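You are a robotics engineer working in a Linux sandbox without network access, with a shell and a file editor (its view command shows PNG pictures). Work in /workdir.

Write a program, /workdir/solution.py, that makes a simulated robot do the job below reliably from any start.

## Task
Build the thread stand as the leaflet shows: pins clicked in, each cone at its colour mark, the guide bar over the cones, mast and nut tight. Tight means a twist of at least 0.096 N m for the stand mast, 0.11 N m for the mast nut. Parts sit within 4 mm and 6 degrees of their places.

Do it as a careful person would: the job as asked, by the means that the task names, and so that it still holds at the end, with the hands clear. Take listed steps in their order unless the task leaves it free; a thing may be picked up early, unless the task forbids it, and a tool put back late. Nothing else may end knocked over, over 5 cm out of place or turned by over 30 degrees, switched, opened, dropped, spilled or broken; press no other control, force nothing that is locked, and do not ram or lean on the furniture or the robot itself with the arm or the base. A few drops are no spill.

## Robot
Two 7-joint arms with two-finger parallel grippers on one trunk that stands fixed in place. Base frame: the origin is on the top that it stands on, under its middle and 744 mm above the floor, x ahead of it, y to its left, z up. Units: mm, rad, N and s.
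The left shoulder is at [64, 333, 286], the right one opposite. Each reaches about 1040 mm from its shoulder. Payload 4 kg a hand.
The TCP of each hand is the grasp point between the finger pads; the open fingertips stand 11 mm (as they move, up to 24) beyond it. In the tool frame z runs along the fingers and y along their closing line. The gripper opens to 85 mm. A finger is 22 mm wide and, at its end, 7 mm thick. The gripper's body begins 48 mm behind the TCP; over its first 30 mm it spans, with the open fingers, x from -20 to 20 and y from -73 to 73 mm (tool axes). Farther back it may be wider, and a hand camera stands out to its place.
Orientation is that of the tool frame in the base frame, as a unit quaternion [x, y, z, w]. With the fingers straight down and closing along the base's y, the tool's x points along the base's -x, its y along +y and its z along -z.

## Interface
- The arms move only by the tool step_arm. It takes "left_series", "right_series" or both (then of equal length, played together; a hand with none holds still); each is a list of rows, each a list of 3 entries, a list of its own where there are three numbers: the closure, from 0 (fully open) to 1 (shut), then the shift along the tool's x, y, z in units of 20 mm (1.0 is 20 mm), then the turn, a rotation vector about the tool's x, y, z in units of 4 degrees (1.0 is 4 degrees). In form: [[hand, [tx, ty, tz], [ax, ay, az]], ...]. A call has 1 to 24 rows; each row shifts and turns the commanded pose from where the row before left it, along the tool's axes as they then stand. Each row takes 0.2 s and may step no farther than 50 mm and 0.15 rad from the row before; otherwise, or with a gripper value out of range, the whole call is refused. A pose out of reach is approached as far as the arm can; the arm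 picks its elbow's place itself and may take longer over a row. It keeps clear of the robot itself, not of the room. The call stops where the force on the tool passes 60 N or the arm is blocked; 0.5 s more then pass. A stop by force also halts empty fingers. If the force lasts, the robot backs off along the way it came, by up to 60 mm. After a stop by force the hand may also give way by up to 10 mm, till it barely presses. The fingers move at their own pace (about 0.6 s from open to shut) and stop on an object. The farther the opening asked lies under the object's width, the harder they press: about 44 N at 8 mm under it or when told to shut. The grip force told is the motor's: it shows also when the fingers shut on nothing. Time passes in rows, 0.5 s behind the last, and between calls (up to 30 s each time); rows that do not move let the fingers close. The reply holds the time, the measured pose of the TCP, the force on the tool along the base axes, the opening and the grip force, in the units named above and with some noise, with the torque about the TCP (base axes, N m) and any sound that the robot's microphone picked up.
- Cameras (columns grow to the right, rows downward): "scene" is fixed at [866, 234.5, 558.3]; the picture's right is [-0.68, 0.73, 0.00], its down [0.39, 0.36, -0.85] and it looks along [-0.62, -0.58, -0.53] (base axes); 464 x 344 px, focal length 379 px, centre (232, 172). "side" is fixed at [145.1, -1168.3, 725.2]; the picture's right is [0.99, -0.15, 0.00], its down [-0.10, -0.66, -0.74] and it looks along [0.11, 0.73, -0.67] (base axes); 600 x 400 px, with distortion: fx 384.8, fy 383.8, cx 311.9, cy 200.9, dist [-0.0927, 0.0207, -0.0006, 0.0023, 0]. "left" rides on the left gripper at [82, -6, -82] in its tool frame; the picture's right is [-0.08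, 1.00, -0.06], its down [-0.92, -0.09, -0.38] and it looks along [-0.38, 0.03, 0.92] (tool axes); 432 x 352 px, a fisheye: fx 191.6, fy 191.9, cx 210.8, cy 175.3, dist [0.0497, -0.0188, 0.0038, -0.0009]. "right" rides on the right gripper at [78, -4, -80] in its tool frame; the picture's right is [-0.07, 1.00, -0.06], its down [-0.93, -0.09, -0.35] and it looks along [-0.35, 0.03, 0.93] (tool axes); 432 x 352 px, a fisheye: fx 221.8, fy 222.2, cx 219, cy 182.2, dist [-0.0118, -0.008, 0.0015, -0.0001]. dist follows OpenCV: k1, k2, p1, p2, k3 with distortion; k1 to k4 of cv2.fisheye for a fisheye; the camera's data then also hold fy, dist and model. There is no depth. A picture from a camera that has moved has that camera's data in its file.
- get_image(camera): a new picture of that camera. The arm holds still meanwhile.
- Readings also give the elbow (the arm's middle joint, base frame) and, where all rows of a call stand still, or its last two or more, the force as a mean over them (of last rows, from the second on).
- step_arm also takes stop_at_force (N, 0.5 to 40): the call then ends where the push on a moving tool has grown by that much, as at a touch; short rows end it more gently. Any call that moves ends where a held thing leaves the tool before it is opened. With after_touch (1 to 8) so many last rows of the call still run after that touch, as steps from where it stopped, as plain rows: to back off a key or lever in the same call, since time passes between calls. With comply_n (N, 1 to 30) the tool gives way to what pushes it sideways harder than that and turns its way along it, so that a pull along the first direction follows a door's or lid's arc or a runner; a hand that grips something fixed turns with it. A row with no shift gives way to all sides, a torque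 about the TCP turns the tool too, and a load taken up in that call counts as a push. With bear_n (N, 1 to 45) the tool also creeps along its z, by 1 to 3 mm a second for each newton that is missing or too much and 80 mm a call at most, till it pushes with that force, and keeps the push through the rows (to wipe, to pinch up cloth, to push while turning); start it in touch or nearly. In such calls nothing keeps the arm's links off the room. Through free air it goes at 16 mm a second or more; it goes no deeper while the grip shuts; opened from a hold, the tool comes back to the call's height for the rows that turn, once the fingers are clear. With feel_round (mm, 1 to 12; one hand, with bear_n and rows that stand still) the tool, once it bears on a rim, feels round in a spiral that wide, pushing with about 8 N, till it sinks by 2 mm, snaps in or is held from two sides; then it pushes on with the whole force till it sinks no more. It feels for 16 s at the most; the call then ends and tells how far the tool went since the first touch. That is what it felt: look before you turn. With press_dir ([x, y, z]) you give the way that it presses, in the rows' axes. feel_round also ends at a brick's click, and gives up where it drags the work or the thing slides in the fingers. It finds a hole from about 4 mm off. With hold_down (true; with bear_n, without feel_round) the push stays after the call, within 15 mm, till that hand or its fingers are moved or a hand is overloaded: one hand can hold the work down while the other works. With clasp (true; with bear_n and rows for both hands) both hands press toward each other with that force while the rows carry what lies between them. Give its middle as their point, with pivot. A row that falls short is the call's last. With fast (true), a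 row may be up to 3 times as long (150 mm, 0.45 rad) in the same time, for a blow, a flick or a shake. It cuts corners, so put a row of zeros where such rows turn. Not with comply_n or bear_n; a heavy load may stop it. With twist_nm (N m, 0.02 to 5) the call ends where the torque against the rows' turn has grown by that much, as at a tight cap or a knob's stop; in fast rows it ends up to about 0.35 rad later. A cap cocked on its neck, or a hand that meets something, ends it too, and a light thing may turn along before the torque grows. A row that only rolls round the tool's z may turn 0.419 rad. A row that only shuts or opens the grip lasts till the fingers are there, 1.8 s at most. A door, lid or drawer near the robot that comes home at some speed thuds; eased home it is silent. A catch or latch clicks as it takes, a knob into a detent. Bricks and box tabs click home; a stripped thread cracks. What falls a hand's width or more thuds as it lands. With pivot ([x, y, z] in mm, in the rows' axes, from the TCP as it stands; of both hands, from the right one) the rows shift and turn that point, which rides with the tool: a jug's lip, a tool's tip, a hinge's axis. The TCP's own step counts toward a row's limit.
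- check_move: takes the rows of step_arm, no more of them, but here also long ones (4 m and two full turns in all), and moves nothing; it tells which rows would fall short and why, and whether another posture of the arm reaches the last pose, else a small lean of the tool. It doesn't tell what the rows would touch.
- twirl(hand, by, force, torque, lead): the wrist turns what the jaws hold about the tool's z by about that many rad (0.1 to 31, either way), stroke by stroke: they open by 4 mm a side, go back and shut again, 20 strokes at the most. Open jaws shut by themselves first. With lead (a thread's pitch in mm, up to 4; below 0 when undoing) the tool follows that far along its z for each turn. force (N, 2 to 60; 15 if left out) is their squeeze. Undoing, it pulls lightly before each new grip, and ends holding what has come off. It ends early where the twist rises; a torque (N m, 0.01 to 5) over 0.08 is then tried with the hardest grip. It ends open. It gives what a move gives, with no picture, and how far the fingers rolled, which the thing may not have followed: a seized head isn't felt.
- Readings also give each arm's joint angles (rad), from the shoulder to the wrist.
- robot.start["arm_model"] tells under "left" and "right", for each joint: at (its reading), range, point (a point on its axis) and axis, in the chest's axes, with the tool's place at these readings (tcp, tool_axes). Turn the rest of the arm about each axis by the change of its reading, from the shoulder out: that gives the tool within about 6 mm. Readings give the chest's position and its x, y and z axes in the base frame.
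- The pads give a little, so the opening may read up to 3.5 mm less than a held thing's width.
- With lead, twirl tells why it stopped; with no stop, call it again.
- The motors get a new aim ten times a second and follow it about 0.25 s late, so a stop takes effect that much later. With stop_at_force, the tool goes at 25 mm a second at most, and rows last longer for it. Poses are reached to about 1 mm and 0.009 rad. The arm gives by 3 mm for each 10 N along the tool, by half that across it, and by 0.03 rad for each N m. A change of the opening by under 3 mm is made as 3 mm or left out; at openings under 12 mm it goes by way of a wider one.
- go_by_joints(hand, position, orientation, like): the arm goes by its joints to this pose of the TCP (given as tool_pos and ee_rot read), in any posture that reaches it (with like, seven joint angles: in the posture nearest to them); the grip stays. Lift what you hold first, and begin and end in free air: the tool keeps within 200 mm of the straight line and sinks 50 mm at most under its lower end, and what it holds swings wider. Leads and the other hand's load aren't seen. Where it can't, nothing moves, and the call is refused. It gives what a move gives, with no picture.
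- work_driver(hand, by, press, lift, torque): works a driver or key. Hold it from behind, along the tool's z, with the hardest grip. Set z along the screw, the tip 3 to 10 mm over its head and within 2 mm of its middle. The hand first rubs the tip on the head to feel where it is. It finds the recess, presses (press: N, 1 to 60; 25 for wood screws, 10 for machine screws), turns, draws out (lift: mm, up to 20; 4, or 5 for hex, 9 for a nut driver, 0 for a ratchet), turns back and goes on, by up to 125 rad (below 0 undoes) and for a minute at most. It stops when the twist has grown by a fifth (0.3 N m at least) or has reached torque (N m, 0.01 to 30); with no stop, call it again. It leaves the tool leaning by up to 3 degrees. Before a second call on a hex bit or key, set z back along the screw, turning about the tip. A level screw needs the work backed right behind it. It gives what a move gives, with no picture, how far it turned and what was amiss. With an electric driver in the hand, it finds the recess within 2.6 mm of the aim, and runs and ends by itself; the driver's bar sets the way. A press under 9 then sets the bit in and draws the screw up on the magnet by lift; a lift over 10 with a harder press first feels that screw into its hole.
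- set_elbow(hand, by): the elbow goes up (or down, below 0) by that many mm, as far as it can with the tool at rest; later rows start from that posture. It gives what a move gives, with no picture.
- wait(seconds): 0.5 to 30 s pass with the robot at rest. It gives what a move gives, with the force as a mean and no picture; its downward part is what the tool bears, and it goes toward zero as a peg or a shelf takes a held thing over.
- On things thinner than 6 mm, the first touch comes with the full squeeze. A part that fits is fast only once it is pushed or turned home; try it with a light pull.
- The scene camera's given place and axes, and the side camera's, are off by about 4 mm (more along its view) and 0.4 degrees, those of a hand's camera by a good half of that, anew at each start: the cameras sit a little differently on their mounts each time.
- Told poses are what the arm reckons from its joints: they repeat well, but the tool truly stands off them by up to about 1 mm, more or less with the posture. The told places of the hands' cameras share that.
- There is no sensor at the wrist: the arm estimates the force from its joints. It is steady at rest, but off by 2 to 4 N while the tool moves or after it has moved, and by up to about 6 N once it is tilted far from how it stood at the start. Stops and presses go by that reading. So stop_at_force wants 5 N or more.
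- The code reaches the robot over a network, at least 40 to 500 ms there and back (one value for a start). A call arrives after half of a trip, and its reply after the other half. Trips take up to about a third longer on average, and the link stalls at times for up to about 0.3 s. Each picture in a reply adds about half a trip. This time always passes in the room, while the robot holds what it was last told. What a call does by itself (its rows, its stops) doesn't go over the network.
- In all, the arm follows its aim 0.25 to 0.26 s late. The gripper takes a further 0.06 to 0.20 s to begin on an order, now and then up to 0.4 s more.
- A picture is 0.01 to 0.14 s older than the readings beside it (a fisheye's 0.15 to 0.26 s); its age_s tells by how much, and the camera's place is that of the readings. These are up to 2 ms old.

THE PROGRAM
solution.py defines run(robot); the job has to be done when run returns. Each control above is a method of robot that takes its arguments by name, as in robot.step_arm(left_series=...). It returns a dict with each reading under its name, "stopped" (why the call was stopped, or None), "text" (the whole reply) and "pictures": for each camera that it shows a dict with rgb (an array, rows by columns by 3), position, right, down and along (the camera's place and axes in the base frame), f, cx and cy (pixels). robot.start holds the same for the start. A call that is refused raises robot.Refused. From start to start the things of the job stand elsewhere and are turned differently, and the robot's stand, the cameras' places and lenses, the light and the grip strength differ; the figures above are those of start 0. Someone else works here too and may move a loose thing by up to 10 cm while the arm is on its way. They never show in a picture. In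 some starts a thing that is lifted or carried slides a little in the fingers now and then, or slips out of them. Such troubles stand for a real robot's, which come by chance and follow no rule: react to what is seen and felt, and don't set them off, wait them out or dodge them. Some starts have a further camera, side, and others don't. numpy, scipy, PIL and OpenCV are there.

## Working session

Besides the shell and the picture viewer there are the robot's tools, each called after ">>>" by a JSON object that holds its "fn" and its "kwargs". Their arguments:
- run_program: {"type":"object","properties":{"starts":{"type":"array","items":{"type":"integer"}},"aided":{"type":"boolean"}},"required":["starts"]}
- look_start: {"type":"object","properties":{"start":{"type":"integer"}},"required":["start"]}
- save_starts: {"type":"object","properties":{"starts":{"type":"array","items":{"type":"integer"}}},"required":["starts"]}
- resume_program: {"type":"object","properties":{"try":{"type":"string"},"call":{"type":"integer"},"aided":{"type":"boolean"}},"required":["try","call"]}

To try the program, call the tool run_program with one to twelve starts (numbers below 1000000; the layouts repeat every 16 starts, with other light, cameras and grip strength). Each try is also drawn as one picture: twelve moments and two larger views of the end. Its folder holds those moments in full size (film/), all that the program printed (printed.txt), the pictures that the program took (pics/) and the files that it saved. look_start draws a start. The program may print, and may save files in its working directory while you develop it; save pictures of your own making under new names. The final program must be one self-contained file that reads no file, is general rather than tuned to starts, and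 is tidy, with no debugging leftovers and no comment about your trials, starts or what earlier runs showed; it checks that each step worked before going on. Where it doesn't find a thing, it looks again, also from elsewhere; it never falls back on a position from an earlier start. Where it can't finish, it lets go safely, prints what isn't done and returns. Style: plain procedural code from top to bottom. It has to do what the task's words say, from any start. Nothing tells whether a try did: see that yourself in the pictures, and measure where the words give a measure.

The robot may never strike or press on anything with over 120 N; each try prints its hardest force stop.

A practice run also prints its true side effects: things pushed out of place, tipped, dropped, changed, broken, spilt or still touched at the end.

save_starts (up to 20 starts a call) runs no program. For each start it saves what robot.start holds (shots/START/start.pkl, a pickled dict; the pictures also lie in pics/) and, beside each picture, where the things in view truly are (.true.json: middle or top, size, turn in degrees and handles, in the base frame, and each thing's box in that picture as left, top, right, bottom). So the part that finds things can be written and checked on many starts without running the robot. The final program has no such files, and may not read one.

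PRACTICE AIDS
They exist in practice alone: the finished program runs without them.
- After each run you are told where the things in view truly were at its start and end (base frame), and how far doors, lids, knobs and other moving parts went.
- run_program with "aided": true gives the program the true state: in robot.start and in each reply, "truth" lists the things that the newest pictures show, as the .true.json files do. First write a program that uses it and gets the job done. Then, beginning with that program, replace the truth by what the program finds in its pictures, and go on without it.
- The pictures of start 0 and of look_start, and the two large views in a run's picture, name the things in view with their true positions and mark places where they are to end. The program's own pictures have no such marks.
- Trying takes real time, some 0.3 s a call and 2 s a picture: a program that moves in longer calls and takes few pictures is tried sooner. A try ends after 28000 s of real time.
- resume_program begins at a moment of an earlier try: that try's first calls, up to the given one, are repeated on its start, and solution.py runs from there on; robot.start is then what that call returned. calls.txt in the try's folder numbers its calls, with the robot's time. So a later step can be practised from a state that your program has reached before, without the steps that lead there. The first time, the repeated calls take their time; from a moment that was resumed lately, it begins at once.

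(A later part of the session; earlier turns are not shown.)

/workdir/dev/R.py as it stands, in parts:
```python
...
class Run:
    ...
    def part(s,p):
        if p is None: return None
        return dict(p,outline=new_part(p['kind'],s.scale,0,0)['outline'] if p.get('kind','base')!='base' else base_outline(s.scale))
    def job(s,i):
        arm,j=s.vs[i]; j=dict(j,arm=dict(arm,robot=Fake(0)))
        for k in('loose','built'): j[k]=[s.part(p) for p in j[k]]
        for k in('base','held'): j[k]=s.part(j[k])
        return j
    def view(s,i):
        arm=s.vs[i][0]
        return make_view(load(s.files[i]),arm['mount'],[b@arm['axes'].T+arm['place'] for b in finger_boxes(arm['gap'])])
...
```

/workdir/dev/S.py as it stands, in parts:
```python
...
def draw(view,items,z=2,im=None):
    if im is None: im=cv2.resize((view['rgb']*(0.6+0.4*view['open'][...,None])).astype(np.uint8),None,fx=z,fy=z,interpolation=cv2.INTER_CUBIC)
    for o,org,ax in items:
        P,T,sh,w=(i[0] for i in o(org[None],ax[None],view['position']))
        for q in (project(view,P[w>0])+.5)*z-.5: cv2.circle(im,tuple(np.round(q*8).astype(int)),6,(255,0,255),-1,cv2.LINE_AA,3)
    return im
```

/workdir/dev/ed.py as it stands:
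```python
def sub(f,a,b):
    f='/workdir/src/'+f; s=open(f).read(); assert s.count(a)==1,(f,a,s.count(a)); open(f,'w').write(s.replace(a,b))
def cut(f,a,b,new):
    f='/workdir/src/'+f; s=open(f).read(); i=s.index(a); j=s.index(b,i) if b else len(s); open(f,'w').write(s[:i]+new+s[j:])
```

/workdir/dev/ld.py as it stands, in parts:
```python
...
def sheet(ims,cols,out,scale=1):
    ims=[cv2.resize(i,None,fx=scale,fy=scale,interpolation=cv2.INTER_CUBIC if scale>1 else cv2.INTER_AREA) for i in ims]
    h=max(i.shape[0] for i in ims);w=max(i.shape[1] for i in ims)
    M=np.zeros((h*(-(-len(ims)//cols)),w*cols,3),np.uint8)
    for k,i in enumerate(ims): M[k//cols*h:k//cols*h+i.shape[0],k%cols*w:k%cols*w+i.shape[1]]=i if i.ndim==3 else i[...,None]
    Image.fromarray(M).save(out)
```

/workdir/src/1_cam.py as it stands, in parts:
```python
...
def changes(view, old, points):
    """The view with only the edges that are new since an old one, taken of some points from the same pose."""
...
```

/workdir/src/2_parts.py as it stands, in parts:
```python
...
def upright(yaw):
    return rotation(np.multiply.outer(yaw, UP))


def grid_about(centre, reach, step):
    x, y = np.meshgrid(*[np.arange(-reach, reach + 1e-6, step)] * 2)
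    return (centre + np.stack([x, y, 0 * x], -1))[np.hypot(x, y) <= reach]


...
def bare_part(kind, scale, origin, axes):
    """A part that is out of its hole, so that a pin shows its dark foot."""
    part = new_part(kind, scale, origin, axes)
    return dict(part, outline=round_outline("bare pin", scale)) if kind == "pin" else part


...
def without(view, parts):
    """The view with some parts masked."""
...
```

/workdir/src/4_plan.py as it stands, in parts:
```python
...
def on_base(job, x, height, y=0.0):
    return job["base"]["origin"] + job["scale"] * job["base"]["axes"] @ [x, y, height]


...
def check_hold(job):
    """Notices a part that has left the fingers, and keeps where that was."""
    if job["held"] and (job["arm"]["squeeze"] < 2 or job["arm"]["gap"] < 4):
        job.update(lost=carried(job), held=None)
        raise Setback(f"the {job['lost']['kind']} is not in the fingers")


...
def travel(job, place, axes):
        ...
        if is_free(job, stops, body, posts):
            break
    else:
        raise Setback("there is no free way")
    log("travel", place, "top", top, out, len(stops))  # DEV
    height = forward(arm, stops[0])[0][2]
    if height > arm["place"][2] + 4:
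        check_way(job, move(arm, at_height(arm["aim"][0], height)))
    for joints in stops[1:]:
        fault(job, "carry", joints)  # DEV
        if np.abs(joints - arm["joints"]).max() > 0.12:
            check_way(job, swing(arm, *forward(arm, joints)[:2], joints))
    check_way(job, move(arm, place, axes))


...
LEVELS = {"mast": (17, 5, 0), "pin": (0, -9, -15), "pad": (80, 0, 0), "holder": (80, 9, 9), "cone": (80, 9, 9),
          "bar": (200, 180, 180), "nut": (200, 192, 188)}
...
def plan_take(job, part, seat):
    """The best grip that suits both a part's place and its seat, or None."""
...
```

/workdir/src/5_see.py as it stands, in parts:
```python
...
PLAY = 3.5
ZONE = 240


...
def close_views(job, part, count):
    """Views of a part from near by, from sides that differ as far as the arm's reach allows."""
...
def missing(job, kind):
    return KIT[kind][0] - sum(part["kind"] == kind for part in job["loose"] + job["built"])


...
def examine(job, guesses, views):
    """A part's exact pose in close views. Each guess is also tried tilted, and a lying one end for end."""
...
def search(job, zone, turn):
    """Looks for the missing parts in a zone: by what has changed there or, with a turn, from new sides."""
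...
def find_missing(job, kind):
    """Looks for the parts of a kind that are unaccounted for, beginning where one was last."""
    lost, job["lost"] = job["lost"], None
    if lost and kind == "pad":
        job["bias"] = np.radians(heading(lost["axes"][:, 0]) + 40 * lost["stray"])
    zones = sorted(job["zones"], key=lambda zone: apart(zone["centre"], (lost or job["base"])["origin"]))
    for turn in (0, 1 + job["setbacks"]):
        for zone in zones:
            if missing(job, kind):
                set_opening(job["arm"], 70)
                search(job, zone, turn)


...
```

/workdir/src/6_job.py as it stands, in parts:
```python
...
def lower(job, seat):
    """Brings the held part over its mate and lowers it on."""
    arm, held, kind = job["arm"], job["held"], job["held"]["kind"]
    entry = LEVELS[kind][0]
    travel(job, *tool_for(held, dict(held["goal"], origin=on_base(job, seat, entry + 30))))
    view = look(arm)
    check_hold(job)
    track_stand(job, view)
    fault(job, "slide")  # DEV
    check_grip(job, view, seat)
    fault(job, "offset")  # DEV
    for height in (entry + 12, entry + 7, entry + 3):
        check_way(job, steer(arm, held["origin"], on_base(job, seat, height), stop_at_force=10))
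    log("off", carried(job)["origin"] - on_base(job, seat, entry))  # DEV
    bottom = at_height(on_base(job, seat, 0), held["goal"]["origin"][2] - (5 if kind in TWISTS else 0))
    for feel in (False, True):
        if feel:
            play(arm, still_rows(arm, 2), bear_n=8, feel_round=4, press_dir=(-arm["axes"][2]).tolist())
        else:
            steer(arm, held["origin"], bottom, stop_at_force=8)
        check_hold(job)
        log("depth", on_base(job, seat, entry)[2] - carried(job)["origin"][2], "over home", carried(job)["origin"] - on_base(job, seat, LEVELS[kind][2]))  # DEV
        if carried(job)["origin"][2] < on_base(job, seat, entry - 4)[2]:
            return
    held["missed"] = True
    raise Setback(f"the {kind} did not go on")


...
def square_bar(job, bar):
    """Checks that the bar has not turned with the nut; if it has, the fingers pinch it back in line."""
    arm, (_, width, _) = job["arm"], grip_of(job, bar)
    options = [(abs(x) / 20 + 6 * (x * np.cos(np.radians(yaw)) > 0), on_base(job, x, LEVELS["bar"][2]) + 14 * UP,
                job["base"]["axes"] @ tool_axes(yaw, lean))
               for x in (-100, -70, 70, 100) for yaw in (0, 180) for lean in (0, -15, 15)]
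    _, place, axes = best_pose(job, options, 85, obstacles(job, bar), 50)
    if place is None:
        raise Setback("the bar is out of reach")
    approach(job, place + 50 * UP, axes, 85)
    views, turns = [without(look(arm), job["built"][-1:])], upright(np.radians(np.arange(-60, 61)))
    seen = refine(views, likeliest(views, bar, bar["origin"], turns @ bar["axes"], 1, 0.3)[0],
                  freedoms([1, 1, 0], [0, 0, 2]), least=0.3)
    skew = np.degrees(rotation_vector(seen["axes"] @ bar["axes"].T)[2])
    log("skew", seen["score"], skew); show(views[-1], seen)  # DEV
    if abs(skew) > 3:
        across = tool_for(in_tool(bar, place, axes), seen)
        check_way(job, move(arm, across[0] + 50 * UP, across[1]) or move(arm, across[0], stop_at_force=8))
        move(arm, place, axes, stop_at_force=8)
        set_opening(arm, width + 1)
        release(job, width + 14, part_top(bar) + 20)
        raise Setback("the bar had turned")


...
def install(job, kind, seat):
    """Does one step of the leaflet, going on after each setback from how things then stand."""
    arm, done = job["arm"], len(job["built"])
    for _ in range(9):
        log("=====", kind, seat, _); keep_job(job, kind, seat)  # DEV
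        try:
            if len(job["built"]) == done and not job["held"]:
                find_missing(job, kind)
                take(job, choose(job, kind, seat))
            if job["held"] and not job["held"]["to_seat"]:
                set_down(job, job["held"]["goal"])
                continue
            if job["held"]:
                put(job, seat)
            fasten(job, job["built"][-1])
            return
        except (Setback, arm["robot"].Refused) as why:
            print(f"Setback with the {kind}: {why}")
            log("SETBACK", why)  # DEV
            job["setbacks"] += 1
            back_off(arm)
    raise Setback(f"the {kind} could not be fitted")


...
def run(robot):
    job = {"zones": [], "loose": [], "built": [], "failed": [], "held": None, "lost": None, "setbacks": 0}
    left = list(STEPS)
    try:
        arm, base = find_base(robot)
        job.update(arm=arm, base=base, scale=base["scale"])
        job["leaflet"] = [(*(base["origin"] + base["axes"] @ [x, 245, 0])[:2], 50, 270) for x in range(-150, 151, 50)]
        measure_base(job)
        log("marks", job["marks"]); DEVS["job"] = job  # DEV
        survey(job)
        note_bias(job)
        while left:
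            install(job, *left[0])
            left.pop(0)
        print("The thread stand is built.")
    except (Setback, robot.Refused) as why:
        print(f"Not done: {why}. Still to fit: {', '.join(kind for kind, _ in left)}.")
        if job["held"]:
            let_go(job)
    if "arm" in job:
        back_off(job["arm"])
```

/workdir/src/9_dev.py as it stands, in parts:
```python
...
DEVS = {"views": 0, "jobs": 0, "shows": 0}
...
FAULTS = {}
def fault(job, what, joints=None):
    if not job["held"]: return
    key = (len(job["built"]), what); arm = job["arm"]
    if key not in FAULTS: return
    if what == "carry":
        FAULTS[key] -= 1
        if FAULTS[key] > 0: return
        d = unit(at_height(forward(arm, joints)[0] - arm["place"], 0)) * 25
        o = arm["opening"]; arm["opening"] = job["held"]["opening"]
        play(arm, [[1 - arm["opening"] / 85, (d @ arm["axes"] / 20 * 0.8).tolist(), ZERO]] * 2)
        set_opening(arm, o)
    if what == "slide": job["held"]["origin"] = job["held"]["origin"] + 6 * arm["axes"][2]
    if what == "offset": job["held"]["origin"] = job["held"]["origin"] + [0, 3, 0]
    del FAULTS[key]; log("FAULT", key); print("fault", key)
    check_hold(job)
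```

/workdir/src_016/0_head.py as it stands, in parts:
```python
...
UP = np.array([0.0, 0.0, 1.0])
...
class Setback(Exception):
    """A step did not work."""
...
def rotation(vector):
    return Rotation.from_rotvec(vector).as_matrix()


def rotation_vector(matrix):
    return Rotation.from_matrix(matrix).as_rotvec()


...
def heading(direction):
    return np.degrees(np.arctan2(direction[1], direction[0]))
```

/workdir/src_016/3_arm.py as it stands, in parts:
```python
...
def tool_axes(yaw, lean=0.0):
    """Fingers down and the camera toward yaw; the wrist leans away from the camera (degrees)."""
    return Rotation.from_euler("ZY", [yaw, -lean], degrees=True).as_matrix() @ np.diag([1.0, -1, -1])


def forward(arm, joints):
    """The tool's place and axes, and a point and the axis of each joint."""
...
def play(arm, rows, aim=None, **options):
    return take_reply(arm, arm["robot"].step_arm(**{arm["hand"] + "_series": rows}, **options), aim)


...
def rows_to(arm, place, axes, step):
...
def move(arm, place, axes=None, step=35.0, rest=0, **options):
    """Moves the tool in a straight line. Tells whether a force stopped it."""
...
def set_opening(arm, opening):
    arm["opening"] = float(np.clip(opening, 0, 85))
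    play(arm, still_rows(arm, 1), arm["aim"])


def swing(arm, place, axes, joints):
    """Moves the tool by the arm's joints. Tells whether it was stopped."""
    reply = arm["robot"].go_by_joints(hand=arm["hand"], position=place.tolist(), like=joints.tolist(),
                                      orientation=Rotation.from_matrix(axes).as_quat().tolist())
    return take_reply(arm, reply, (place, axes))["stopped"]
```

```bash
cd /workdir/dev && python - <<'E'
from ed import *
sub('6_job.py','''    options = [(abs(x) / 20 + 6 * (x * np.cos(np.radians(yaw)) > 0), on_base(job, x, LEVELS["bar"][2]) + 14 * UP,
                job["base"]["axes"] @ tool_axes(yaw, lean))
               for x in (-100, -70, 70, 100) for yaw in (0, 180) for lean in (0, -15, 15)]''','''    options = [(abs(lean), on_base(job, x, LEVELS["bar"][2]) + 6 * UP, bar["axes"] @ tool_axes(yaw, lean))
               for x in (-90, 90) for yaw in (0, 180) for lean in range(-24, 25, 8)]''')
sub('6_job.py','''            job["setbacks"] += 1
''','')
sub('6_job.py','"setbacks": 0','"in vain": 0')
sub('5_see.py','''    for turn in (0, 1 + job["setbacks"]):
        for zone in zones:
            if missing(job, kind):
                set_opening(job["arm"], 70)
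                search(job, zone, turn)
''','''    for turn in (0, 1 + job["in vain"]):
        for zone in zones:
            if missing(job, kind) and job["in vain"] < SEARCHES:
                set_opening(job["arm"], 70)
                search(job, zone, turn)
    job["in vain"] += missing(job, kind) > 0
''')
sub('5_see.py','''ZONE = 240
''','''# The radius that is searched from one set of views, and how often all is searched in vain at most.
ZONE = 240
SEARCHES = 5
''')
sub('4_plan.py','''    for joints in stops[1:]:
        fault(job, "carry", joints)  # DEV
''','''    fault(job, "carry", stops)  # DEV
    for joints in stops[1:]:
''')
sub('6_job.py','''    fault(job, "offset")  # DEV
''','''    fault(job, "offset"); fault(job, "hover")  # DEV
''')
cut('9_dev.py','def fault(',None,'''def fault(job, what, stops=None):
    if not job["held"]: return
    key = (len(job["built"]), what); arm = job["arm"]
    if key not in FAULTS: return
    o = arm["opening"]
    if what == "carry" and FAULTS[key][1]:
        f, v = FAULTS[key]
        fine = np.vstack([np.linspace(a, b, 100) for a, b in zip(stops, stops[1:])])
        i = int(f * len(fine))
        for joints in [*stops[1:i // 100 + 1], fine[i]]:
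            if np.abs(joints - arm["joints"]).max() > 0.05: swing(arm, *forward(arm, joints)[:2], joints)
        rows = []
        for k in range(4):
            p0, a0 = arm["aim"]
            while i < len(fine) - 1 and np.linalg.norm(forward(arm, fine[i])[0] - p0) < v * 0.2 and np.linalg.norm(rotation_vector(a0.T @ forward(arm, fine[i])[1])) < 0.1: i += 1
            if k == 1: arm["opening"] = job["held"]["opening"]
            pose = forward(arm, fine[i])[:2]
            rows += rows_to(arm, *pose, 49); arm["aim"] = pose
        play(arm, rows, arm["aim"]); set_opening(arm, job["held"]["opening"]); set_opening(arm, o)
    elif what in ("carry", "hover"):
        set_opening(arm, job["held"]["opening"]); set_opening(arm, o)
    if what == "slide": job["held"]["origin"] = job["held"]["origin"] + 6 * arm["axes"][2]
    if what == "offset": job["held"]["origin"] = job["held"]["origin"] + [0, 3, 0]
    log("FAULT", key, FAULTS.pop(key)); print("fault", key[0])
    check_hold(job)
''')
E
cat > f2.py <<'E'

_note_bias, _screw, _fasten, _install = note_bias, screw, fasten, install
SEARCHES = 1
def note_bias(job):
    _note_bias(job)
    rng = np.random.default_rng(int(abs(job["base"]["origin"][0]) * 1000))
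    steps = GROUPS[int(rng.integers(len(GROUPS)))]
    for step in steps:
        u = rng.random()
        if step == 0 and rng.random() < 0.5: continue
        if u < 0.15: FAULTS[step, "hover"] = 1
        else: FAULTS[step, "carry"] = (round(rng.random() * 0.75, 2), 0 if u < 0.33 else int(rng.integers(40, 200)))
    DEVS["last"] = steps[-1]
    log("faults", FAULTS)
GROUPS = [[0, 1, 2, 3, 4], [1, 2, 3, 4, 5, 6, 7, 8], [5, 7, 9, 10, 11, 12, 13, 14], [12, 13, 14, 15, 16, 17, 18], [14, 16, 17, 18]]
def install(job, kind, seat):
    if len(job["built"]) > DEVS["last"]: raise Setback("dev end")
    _install(job, kind, seat)
def fasten(job, part):
    if part["kind"] == "nut": return square_bar(job, job["built"][-2])
    _fasten(job, part)
_release = release
def release(job, opening, top):
    if job["held"] and job["held"]["kind"] == "bar" and job["built"][-1]["kind"] == "bar":
        move(job["arm"], job["arm"]["aim"][0], upright(0.2) @ job["arm"]["aim"][1])
    _release(job, opening, top)
E
cat > p4.py <<'E'
from R import *
import time
log=lambda *a:print(*[round(float(x),2) if isinstance(x,(float,np.floating)) else x for x in a])
import S; S.log=log; S.show=lambda *a:0
def J(name,i):
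    r=Run(name.replace('/','_start'));j=r.job(i);j.update(failed=[],bias=0);return r,j
r,j=J('015/31',35);known=j['loose']+j['built']
views=[without(r.view(i),known) for i in (33,34,35,30)]
g=bare_part('pin',j['scale'],np.array([150,-830,24.]),upright(np.radians(-88))@rotation([0,np.pi/2,0]))
t=time.time();p=examine(j,[g],views);print(time.time()-t);ims=[draw(views[0],[(p['outline'],p['origin'],p['axes'])])]
r,j=J('016/37',29);known=j['loose']+j['built']
views=[without(r.view(i),known) for i in (27,28,29,24)]
g=bare_part('pin',j['scale'],np.array([107,-611,1.]),np.eye(3))
p=examine(j,[g],views);ims+=[draw(views[0],[(p['outline'],p['origin'],p['axes'])])]
p['stray']=True;j['loose'].append(p);t=time.time();pl=plan_take(j,p,52);print(pl and pl['cost'],time.time()-t)
S.look_from=lambda job,poses:[print(p.round(),round(heading(a[:,0])),np.degrees(np.arcsin(a[2,0])).round()) for p,a in poses]
j['arm']['gap']=70
t=time.time();close_views(j,p,3);print(time.time()-t)
for x,y in ((0,-100),(-90,30),(60,40),(-150,90)):
    t=time.time();print(x,y);close_views(j,bare_part('pin',1,on_base(j,x,6,y),rotation([0,np.pi/2,0])),3);print(time.time()-t)
r,j=J('016/33',48)
c=changes(r.view(47),r.view(48),grid_about(on_base(j,128,0),100,40));ims.append(draw(dict(c,open=c['new']*2.5-1.5),[]))
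r,j=J('015/29',34)
c=changes(r.view(33),r.view(34),grid_about(on_base(j,-128,0),100,40));ims.append(draw(dict(c,open=c['new']*2-1),[]))
sheet(ims,2,'a.png',.7)
E
python p4.py
```

```text
examined pin 0.27 [ 149.92 -838.76   33.02] [ 0.05 -0.96 -0.27] bottom -8.98 [-0.2  -0.21 -0.2   0.27 -0.2  -0.21 -0.21 -0.17]
0.5791957378387451
examined pin 0.34 [ 105.14 -611.74    1.16] [0.   0.01 1.  ] bottom -13.68 [0.34 0.2  0.17 0.11 0.14 0.1  0.15 0.07]
7.542725295593369 0.19582867622375488
[  91. -635.  139.] -121 -32.0
[ 101. -587.  139.] -81 0.0
[ 126. -629.  139.] -41 -32.0
0.0815587043762207
0 -100
[ 355. -371.   72.] -113 0.0
[ 321. -388.   72.] -13 0.0
[ 342. -403.   77.] 67 -16.0
0.08521056175231934
-90 30
[ 204. -464.   77.] -102 -32.0
[ 197. -452.   77.] -42 -16.0
[ 185. -491.   63.] 58 16.0
0.26696014404296875
60 40
[ 241. -317.   73.] -14 -48.0
[ 212. -316.   77.] 26 -16.0
[ 221. -306.   77.] 86 -32.0
0.3320047855377197
-150 90
[ 143. -498.   77.] -126 -16.0
[ 133. -497.   77.] -66 -16.0
[ 127. -505.   77.] -6 -16.0
0.18363285064697266
```

View /workdir/dev/a.png

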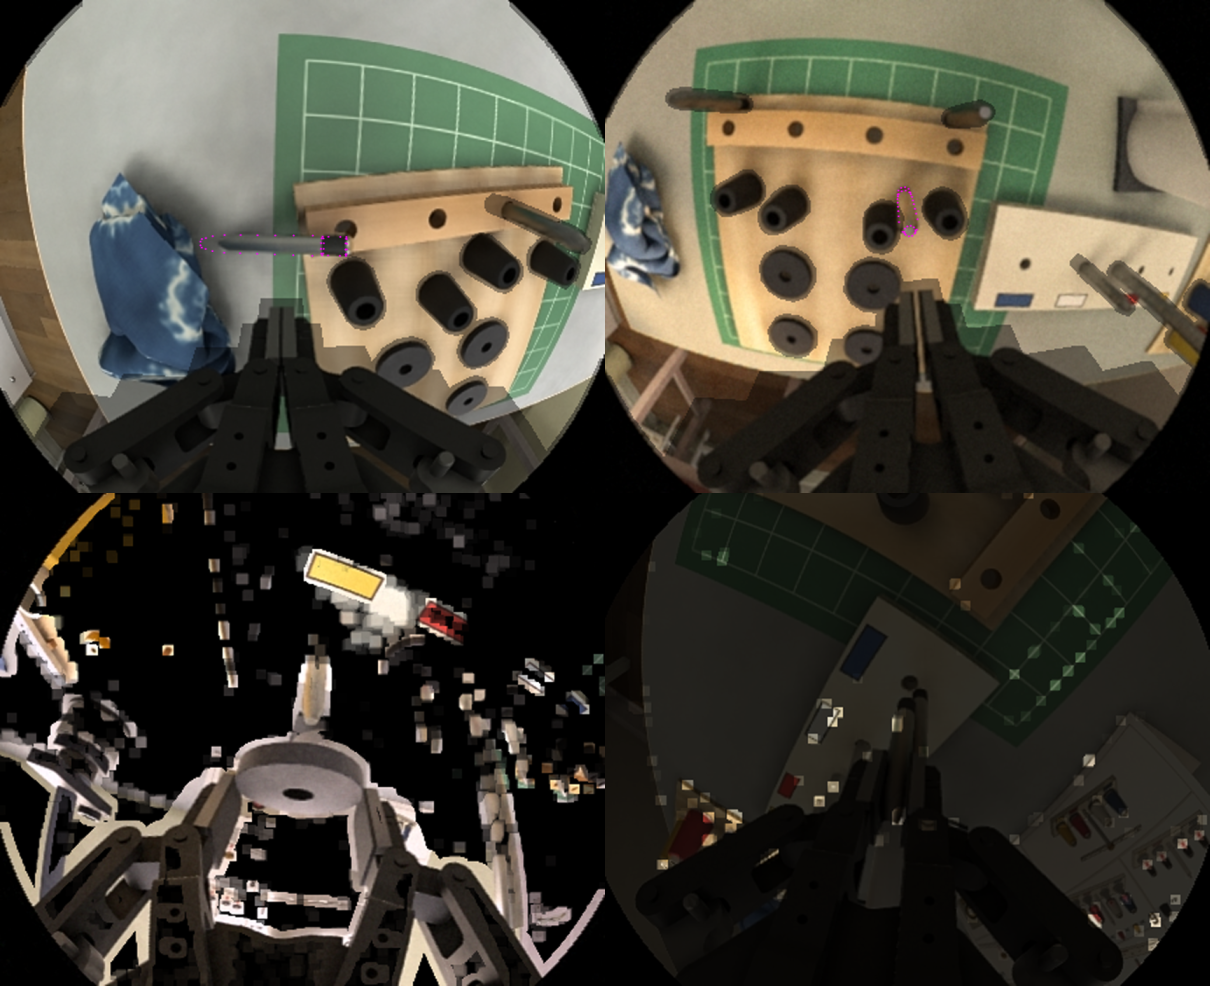

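```bash
cd /workdir && wc -l src/*.py dev/f2.py && cat src/0_head.py src/1_cam.py src/2_parts.py
```

```text
   42 src/0_head.py
  146 src/1_cam.py
  243 src/2_parts.py
  200 src/3_arm.py
  238 src/4_plan.py
  353 src/5_see.py
  273 src/6_job.py
   53 src/9_dev.py
   26 dev/f2.py
 1574 total
"""Builds the thread stand: mast, pins, felt pads, cone holders, cones, guide bar and nut.

The arm next to the stand's base does the work. Its hand camera finds each part by the part's
edges, watches it in the fingers and checks it in its place. Lengths are in mm.
"""
import cv2
import numpy as np
from scipy.optimize import linear_sum_assignment
from scipy.spatial.transform import Rotation

UP = np.array([0.0, 0.0, 1.0])
ZERO = [0.0, 0.0, 0.0]


class Setback(Exception):
    """A step did not work."""


def unit(v):
    v = np.asarray(v, float)
    return v / (np.linalg.norm(v, axis=-1, keepdims=True) + 1e-12)


def rotation(vector):
    return Rotation.from_rotvec(vector).as_matrix()


def rotation_vector(matrix):
    return Rotation.from_matrix(matrix).as_rotvec()


def at_height(point, z):
    return np.array([point[0], point[1], z], float)


def apart(a, b):
    """The horizontal distance of two points."""
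    return float(np.hypot(a[0] - b[0], a[1] - b[1]))


def heading(direction):
    return np.degrees(np.arctan2(direction[1], direction[0]))


# ---------------------------------------------------------------- pictures

FINE = 2


def project(view, points):
    """The pixels of base-frame points in a picture."""
    local = (points - view["position"]) @ view["axes"]
    x, y, z = local[..., 0], local[..., 1], local[..., 2]
    k = view["dist"]
    radius = np.hypot(x, y) + 1e-9
    if view["model"] == "fisheye":
        t = np.arctan2(radius, z)
        gain = t * (1 + t * t * (k[0] + t * t * (k[1] + t * t * (k[2] + t * t * k[3])))) / radius
    else:
        t = np.minimum(radius / np.maximum(z, 1e-3), 1.5)
        gain = t * (1 + t * t * (k[0] + t * t * k[1])) / radius
    return np.stack([x * gain, y * gain], -1) * view["focal"] + view["centre"]


def sample(image, pixels, zoom=1):
    """Image values between the pixels; zero outside."""
    flat = ((pixels + 0.5) * zoom - 0.5).astype(np.float32).reshape(-1, 2)
    grid = np.resize(flat, (len(flat) // 1024 + 1, 1024, 2))
    values = cv2.remap(image, grid, None, cv2.INTER_LINEAR).reshape(grid.size // 2, -1)
    return values[:len(flat)].reshape(pixels.shape[:-1] + image.shape[2:])


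def remount(view, mount):
    """The view with its camera shifted and turned from the told pose, in the camera's axes."""
    position, axes = view["told"]
    return dict(view, position=position + axes @ mount[:3], axes=axes @ rotation(mount[3:] / 200))


def make_view(picture, mount, hand):
    """A picture with its edge maps; the hand (point groups) and the lens's dark rim are masked."""
    axes = Rotation.from_matrix(np.stack([picture[k] for k in ("right", "down", "along")], 1)).as_matrix()
    rgb = np.asarray(picture["rgb"], np.float32)
    view = remount({"told": (np.array(picture["position"], float), axes), "rgb": rgb,
                    "focal": np.array([picture["f"], picture.get("fy", picture["f"])]),
                    "centre": np.array([picture["cx"], picture["cy"]]) - 0.5,
                    "dist": picture.get("dist", np.zeros(4)), "model": picture.get("model")}, mount)

    level = cv2.resize(np.sqrt(rgb + 10), None, fx=FINE, fy=FINE, interpolation=cv2.INTER_CUBIC)
    level = cv2.GaussianBlur(level, None, 0.6 * FINE)
    gx, gy = (cv2.Sobel(level, cv2.CV_32F, i, 1 - i, scale=FINE / 8) for i in (1, 0))
    xx, yy, xy = (gx * gx).mean(2), (gy * gy).mean(2), (gx * gy).mean(2)
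    peak = cv2.dilate(xx + yy, cv2.getStructuringElement(cv2.MORPH_ELLIPSE, (7, 7)))
    peak = cv2.GaussianBlur(peak, None, 1.0) + 0.1 ** 2
    view["edges"] = np.dstack([(xx - yy) / peak, 2 * xy / peak, gx.mean(2), gy.mean(2)])
    view["slopes"] = np.dstack([xx, yy, xy])

    _, areas = cv2.connectedComponents((cv2.blur(rgb.max(2), (3, 3)) < 9).astype(np.uint8))
    corners = areas[[0, 0, -1, -1], [0, -1, 0, -1]]
    hidden = np.isin(areas, corners[corners > 0]).astype(np.uint8)
    for points in hand:
        cv2.fillConvexPoly(hidden, cv2.convexHull(project(view, points).round().astype(np.int32)), 1)
    view["open"] = 1 - cv2.dilate(hidden, np.ones((7, 7))).astype(np.float32)
    view["new"] = np.ones_like(view["open"])
    return view


def changes(view, old, points):
    """The view with only the edges that are new since an old one, taken of some points from the same pose."""
    shift = cv2.estimateAffine2D(project(old, points), project(view, points))[0]
    now, then = (cv2.GaussianBlur(np.sqrt(item["rgb"] + 10), None, 0.8) for item in (view, old))
    then = cv2.warpAffine(then, shift, now.shape[1::-1], borderMode=cv2.BORDER_REPLICATE)
    then *= np.median((now / then)[view["open"] > 0], 0)
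    change = np.maximum(now - cv2.dilate(then, None), cv2.erode(then, None) - now).max(2)
    new = cv2.dilate(np.clip(change / 0.3 - 0.7, 0, 1), np.ones((7, 7)))
    return dict(view, new=new, edges=view["edges"] * cv2.resize(new, None, fx=FINE, fy=FINE)[..., None])


def edge_pixels(view, points, tangents):
    """Edge elements in a picture: their pixels and their normals, which point out of the part."""
    pixels = project(view, points)
    along = unit(project(view, points + 0.2 * tangents) - pixels)
    return pixels, np.stack([-along[..., 1], along[..., 0]], -1)


def edge_match(view, pixels, normals, shade):
    """How well the picture's edges lie along the elements, from -1 to 1."""
    found = sample(view["edges"], pixels, FINE)
    nx, ny = normals[..., 0], normals[..., 1]
    match = found[..., 0] * (nx * nx - ny * ny) + found[..., 1] * 2 * nx * ny
    wrong_way = shade * (found[..., 2] * nx + found[..., 3] * ny) > 0
    return np.where(wrong_way, np.minimum(match, 0), match)


def score(views, outline, origins, axes, least=0.5):
    """The mean edge match of an outline at many poses, with at least so many views' worth in sight."""
    total, seen = np.zeros(len(origins)), np.zeros(len(origins))
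    for view in views:
        in_sight = np.nonzero(unit(origins - view["position"]) @ view["axes"][:, 2] > 0.35)[0]
        for some in np.array_split(in_sight, len(in_sight) // 4000 + 1):
            points, tangents, shade, weight = outline(origins[some], axes[some], view["position"])
            pixels, normals = edge_pixels(view, points, tangents)
            weight = weight / (weight.sum(1, keepdims=True) + 1e-9) * sample(view["open"], pixels)
            total[some] += (weight * edge_match(view, pixels, normals, shade)).sum(1)
            seen[some] += weight.sum(1)
    return total / np.maximum(seen, least)


def edge_offsets(view, pixels, normals, shade, reach):
    """How far along its normal each element's edge lies in the picture, and how clear it is."""
    steps = np.arange(-reach, reach + 0.01, 0.5)
    along, normals = pixels[:, None] + normals[:, None] * steps[:, None], normals[:, None]
    nx, ny = normals[..., 0], normals[..., 1]
    slopes = sample(view["slopes"], along, FINE)
    slope = np.sqrt(np.abs(slopes[..., 0] * nx * nx + slopes[..., 1] * ny * ny + 2 * slopes[..., 2] * nx * ny))
    before, here, after = slope[:, :-2], slope[:, 1:-1], slope[:, 2:]
    clear = edge_match(view, along, normals, shade[:, None])[:, 1:-1] * ((here >= before) & (here > after))
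    best = np.arange(len(pixels)), np.argmax(clear * np.exp(-(steps[1:-1] / reach) ** 2), 1)
    between = (before - after)[best] / ((before - 2 * here + after)[best] - 1e-9)
    return steps[1:-1][best[1]] + 0.25 * np.clip(between, -1, 1), np.maximum(clear[best] - 0.15, 0)


def fit(scene, spread, reaches=(4, 3, 2, 2, 2)):
    """The parameters, about zero within spread, that lay scene(parameters) on the pictures' edges.

    scene gives a list of (view, outline, origin, axes).
    """
    def elements(values):
        return [(view, *(item[0] for item in outline(origin[None], axes[None], view["position"])))
                for view, outline, origin, axes in scene(values)]

    values, prior = np.zeros(len(spread)), 0.5 / np.square(spread)
    for reach in reaches:
        nudged = [elements(values + 0.05 * row) for row in np.eye(len(values))]
        slopes, offsets, weights = [], [], []
        for index, (view, points, tangents, shade, weight) in enumerate(elements(values)):
            pixels, normals = edge_pixels(view, points, tangents)
            offset, clear = edge_offsets(view, pixels, normals, shade, reach)
            slopes.append(np.stack([((project(*other[index][:2]) - pixels) * normals).sum(1) / 0.05
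                                    for other in nudged], 1))
            offsets.append(offset)
            weights.append(weight * clear * sample(view["open"], pixels))
        slopes, offsets, weights = np.vstack(slopes), np.concatenate(offsets), np.concatenate(weights)
        step = np.zeros(len(values))
        for width in (reach, reach / 2, reach / 3, reach / 3):
            weighed = slopes.T * weights / (1 + ((offsets - slopes @ step) / width) ** 2) ** 2
            step = np.linalg.solve(weighed @ slopes + np.diag(prior), weighed @ offsets - prior * values)
        values = values + step
    return values


# ---------------------------------------------------------------- the parts' outlines

SEATS = (-128.0, -52.0, 52.0, 128.0)
BASE_THICK, TRAY_THICK, BAR_THICK = 23.0, 9.0, 8.0
MARK_OUT = -42.3
LIGHT, DARK = 1, -1


def flat_outline(scale, z, rectangles, holes):
    """The outline of a flat face: rectangles (x, y, length, width, shade) and holes (x, radius)."""
    rows = []
    for x, y, length, width, shade in rectangles:
        corners = np.array([[-1, -1], [1, -1], [1, 1], [-1, 1], [-1, -1]]) * [length / 2, width / 2] + [x, y]
        for a, b in zip(corners, corners[1:]):
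            count = int(np.linalg.norm(b - a) / 30) + 3
            rows += [(*(a + (b - a) * (i + 1) / (count + 1)), z, *unit(b - a), 0, shade) for i in range(count)]
    for x, radius in holes:
        rows += [(x + radius * np.cos(a), radius * np.sin(a), z, -np.sin(a), np.cos(a), 0, DARK)
                 for a in np.arange(10) * np.pi / 5]
    rows = np.array(rows)

    def outline(origins, axes, eye):
        ones, turned = np.ones((len(origins), len(rows))), axes.transpose(0, 2, 1)
        return origins[:, None] + scale * rows[:, :3] @ turned, rows[:, 3:6] @ turned, ones * rows[:, 6], ones
    return outline


def base_outline(scale, holes=SEATS):
    marks = [(x, MARK_OUT, 44, 18, DARK) for x in SEATS]
    return flat_outline(scale, 0, [(0, 0, 340.8, 110.8, LIGHT)] + marks, [(x, 5.9) for x in holes])


def bar_outline(scale):
    return flat_outline(scale, BAR_THICK, [(0, 0, 287, 20.8, LIGHT)], [(0, 2.6)] + [(x, 2.2) for x in SEATS])


def upright(yaw):
    return rotation(np.multiply.outer(yaw, UP))


def grid_about(centre, reach, step):
    x, y = np.meshgrid(*[np.arange(-reach, reach + 1e-6, step)] * 2)
    return (centre + np.stack([x, y, 0 * x], -1))[np.hypot(x, y) <= reach]


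def strongest(origins, scores, spacing, count):
    """Indices of the best scores that lie apart."""
    chosen, scores = [], scores.copy()
    while len(chosen) < count and scores.max() > 0:
        chosen.append(int(np.argmax(scores)))
        scores[np.linalg.norm(origins - origins[chosen[-1]], axis=1) < spacing] = 0
    return chosen


def ground_edges(views, ground):
    """The mean directions of the edges over a grid of points: with their sense, then without it."""
    total, seen = 0, 0
    for view in views:
        pixels = project(view, ground)
        grey = cv2.GaussianBlur(np.sqrt(sample(view["rgb"].min(2), pixels) + 10), None, 1.0)
        slopes = np.array([cv2.Sobel(grey, cv2.CV_32F, i, 1 - i, scale=1 / 8) for i in (1, 0)])
        x, y = slopes / (np.hypot(*slopes) + 0.15)
        total = total + sample(view["open"] * view["new"], pixels) * np.array([x, y, x * x - y * y, 2 * x * y])
        seen = seen + sample(view["open"], pixels)
    return total / np.maximum(seen, 1.5, dtype=np.float32)


def flat_candidates(views, outline, axes, centre, reach, count):
    """Likely level poses (origin, yaw) of an outline at the height of centre."""
    step, half = 2.5, 82
    line = np.arange(-reach - step * half, reach + step * half, step)
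    ground = centre + np.stack([*np.meshgrid(line, line), np.zeros((len(line),) * 2)], -1)
    fields = ground_edges(views, ground)
    best, best_yaw = np.zeros(ground.shape[:2]), np.zeros(ground.shape[:2])
    for yaw in np.radians(np.arange(0, 360, 2.0)):
        points, tangents, shade, weight = (item[0] for item in outline(np.zeros((1, 3)), upright([yaw]) @ axes, 1e4 * UP))
        column, row = (np.round(points[:, :2] / step).astype(int) + half).T
        x, y, plain, response = -tangents[:, 1], tangents[:, 0], shade == 0, 0
        for field, wanted in zip(fields, (shade * x, shade * y, plain * (x * x - y * y), plain * 2 * x * y)):
            if wanted.any():
                kernel = np.zeros((2 * half + 1,) * 2, np.float32)
                np.add.at(kernel, (row, column), wanted * weight)
                response = response + cv2.filter2D(field, -1, kernel, borderType=cv2.BORDER_CONSTANT)
        best_yaw[response > best] = yaw
        best = np.maximum(best, response)
    best[np.linalg.norm(ground - centre, axis=-1) > reach] = 0
    ground = ground.reshape(-1, 3)
    return [(ground[i], best_yaw.flat[i]) for i in strongest(ground, best.ravel(), 12, count)]


# Sections of the round parts from foot to top: (radius, height, weight of the circle there, its
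# shade, weight of the side that follows). The last circle of a hollow part is its bore.
SECTIONS = {
    "mast": [(7.9, 0, 0.5, 0, 4), (8, 180, 1.5, 0, 0), (2.6, 180, 0, 0, 1), (2.3, 200, 0.5, 0, 0)],
    "pin": [(5.5, 0, 0.3, DARK, 0.3), (5.5, 14, 0, 0, 0), (6, 14, 0, 0, 3), (5.7, 84, 0, 0, 0.5),
            (3.1, 95, 2, LIGHT, 0)],
    "bare pin": [(5.5, 0, 1.5, DARK, 1), (5.5, 14, 1, 0, 0), (6, 14, 0, 0, 3), (5.7, 84, 0, 0, 0.7),
                 (3.1, 95, 0.7, 0, 0)],
    "pad": [(26.8, 0, 2, DARK, 0), (26.8, 8.7, 3, 0, 0), (6.3, 8.7, 1, 0, 0)],
    "holder": [(16, 0, 2, DARK, 2), (11.7, 42, 1.5, 0, 0), (5.6, 42, 1.5, DARK, 0)],
    "cone": [(26.3, 6, 1.5, 0, 3), (19.3, 89.5, 1.5, 0, 0), (12, 89.5, 0, 0, 0.3), (12, 100, 1, 0, 0),
             (7.9, 100, 2, DARK, 0)],
    "nut": [(14.3, 0, 2, 0, 0.5), (13.9, 10.6, 3, 0, 0), (2.5, 10.6, 1.5, DARK, 0)],
}


def round_outline(kind, scale):
    """The outline of a round part as seen from an eye: its visible circles and its two sides."""
    section = np.array(SECTIONS[kind], float) * [scale, scale, 1, 1, 1]
    ends = np.vstack([[0, section[0, 1]], section[:, :2], [0, section[-1, 1]]])
    faces = unit(np.diff(ends, axis=0))[:, ::-1] * [1, -1]
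    circles, sides = [], []
    for i, (radius, z, weight, shade, side_weight) in enumerate(section):
        count = 2 * int(4 + radius / 3) if weight else 0
        circles += [(radius, z, (k + 0.5) * 2 * np.pi / count, weight / count, shade, *faces[i], *faces[i + 1])
                    for k in range(count)]
        dr, dz = ends[i + 2] - ends[i + 1]
        count = int(1.5 + dz / 14) if side_weight else 0
        sides += [(radius + dr * (k + 0.5) / count, z + dz * (k + 0.5) / count, sign, side_weight / count / 2,
                   shade, dr / dz) for k in range(count) for sign in (-1, 1)]
    circles, sides = np.array(circles).T, np.array(sides).reshape(-1, 6).T

    def outline(origins, axes, eye):
        up = axes[:, None, :, 2]
        high = ((eye - origins[:, None]) * up).sum(-1)
        toward = eye - origins[:, None] - high[..., None] * up
        far, toward = np.linalg.norm(toward, axis=-1) + 1e-6, unit(toward)
        across = np.cross(up, toward)

        def outward(angle):
            return np.cos(angle)[..., None] * toward + np.sin(angle)[..., None] * across

        radius, z, angle, weight, shade, *normals = circles
        facing = [(far * np.cos(angle) - radius) * nr + (high - z) * nz > 0 for nr, nz in (normals[:2], normals[2:])]
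        first = (radius[:, None] * outward(angle) + z[:, None] * up + origins[:, None],
                 outward(angle + np.pi / 2) * np.sign(high - z)[..., None],
                 shade * (high - z > 0.5 * far), weight * (facing[0] | facing[1]) * 8)
        radius, z, sign, weight, shade, slope = sides
        cosine = (radius + slope * (high - z)) / far
        rim = outward(sign * np.arccos(np.clip(cosine, -1, 1)))
        second = (radius[:, None] * rim + z[:, None] * up + origins[:, None],
                  (slope[:, None] * rim + up) * sign[:, None], shade + 0 * far, weight * (np.abs(cosine) < 0.8) * 8)
        return [np.concatenate(pair, 1) for pair in zip(first, second)]
    return outline


def new_part(kind, scale, origin, axes):
    """A part at a pose. Its spine is a row of discs (x, y, z, radius) that fill it out."""
    if kind == "bar":
        outline, spine = bar_outline(scale), [(x, 0, z, 11) for x in np.linspace(-134, 134, 19) for z in (0, BAR_THICK)]
    else:
        radii, heights = np.array(SECTIONS[kind])[:, :2].T
        levels = np.arange(0, heights[-1], 18)
        outline = round_outline(kind, scale)
        spine = [(0, 0, z, r) for z, r in sorted([*zip(levels, np.interp(levels, heights, radii)), *zip(heights, radii)])]
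    return {"kind": kind, "origin": origin, "axes": axes, "outline": outline, "spine": scale * np.array(spine)}


def bare_part(kind, scale, origin, axes):
    """A part that is out of its hole, so that a pin shows its dark foot."""
    part = new_part(kind, scale, origin, axes)
    return dict(part, outline=round_outline("bare pin", scale)) if kind == "pin" else part


def part_points(part):
    angles = np.arange(12) * np.pi / 6
    ring = np.stack([np.cos(angles), np.sin(angles), 0 * angles], 1)
    points = part["spine"][:, None, :3] + part["spine"][:, None, 3:] * ring
    return points.reshape(-1, 3) @ part["axes"].T + part["origin"]


def part_middle(part):
    return part["origin"] + part["axes"][:, 2] * part["spine"][-1, 2] / 2


def part_bottom(part):
    return part_points(part)[:, 2].min()


def part_top(part):
    return part_points(part)[:, 2].max()


def part_tilt(part):
    """A part's angle to the vertical, in degrees."""
    return np.degrees(np.arccos(np.clip(part["axes"][2, 2], -1, 1)))


def part_turned(part, turn):
    """A part turned about its middle."""
    middle = part_middle(part)
    return dict(part, origin=middle + turn @ (part["origin"] - middle), axes=turn @ part["axes"])


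def part_score(views, part, least):
    return score(views, part["outline"], part["origin"][None], part["axes"][None], least)[0]


def part_posts(part):
    """Upright posts (x, y, radius, top) that hold a part."""
    x, y, z = (part["spine"][:, :3] @ part["axes"].T + part["origin"]).T
    radii = part["spine"][:, 3]
    return np.stack([x, y, radii, z + radii * np.hypot(*part["axes"][:2, 2])], 1)


def without(view, parts):
    """The view with some parts masked."""
    mask = view["open"].copy()
    for part in parts:
        rings = project(view, part_points(part)).round().astype(np.int32).reshape(-1, 12, 2)
        for first in range(len(rings)):
            hull = cv2.convexHull(rings[first:first + 4].reshape(-1, 2))
            cv2.fillConvexPoly(mask, hull, 0)
            cv2.polylines(mask, [hull], True, 0, 3)
    return dict(view, open=mask)


def freedoms(shifts, turns=ZERO, axes=np.eye(3)):
    """Ways in which a part may be off: so many mm along the axes and degrees about them."""
    rows = np.kron(np.eye(2), axes.T) * np.r_[shifts, np.radians(turns)][:, None]
    return rows[rows.any(1)]


def refine(views, guess, ways, reaches=(4, 3, 2, 2), least=0.5):
    """A part as it fits the views, with its score."""
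    def pose(values):
        twist = values @ ways
        return guess["origin"] + twist[:3], rotation(twist[3:]) @ guess["axes"]

    origin, axes = pose(fit(lambda values: [(view, guess["outline"], *pose(values)) for view in views],
                            np.ones(len(ways)), reaches))
    part = dict(guess, origin=origin, axes=axes)
    return dict(part, score=part_score(views, part, least))


def likeliest(views, part, origins, axes, count, least):
    """The part at the best of many poses."""
    origins, axes = np.broadcast_arrays(origins[..., None], axes)
    origins, axes = origins[..., 0].reshape(-1, 3), axes.reshape(-1, 3, 3)
    scores = score(views, part["outline"], origins, axes, least) + 1
    return [dict(part, origin=origins[i], axes=axes[i]) for i in strongest(origins, scores, 12, count)]
```

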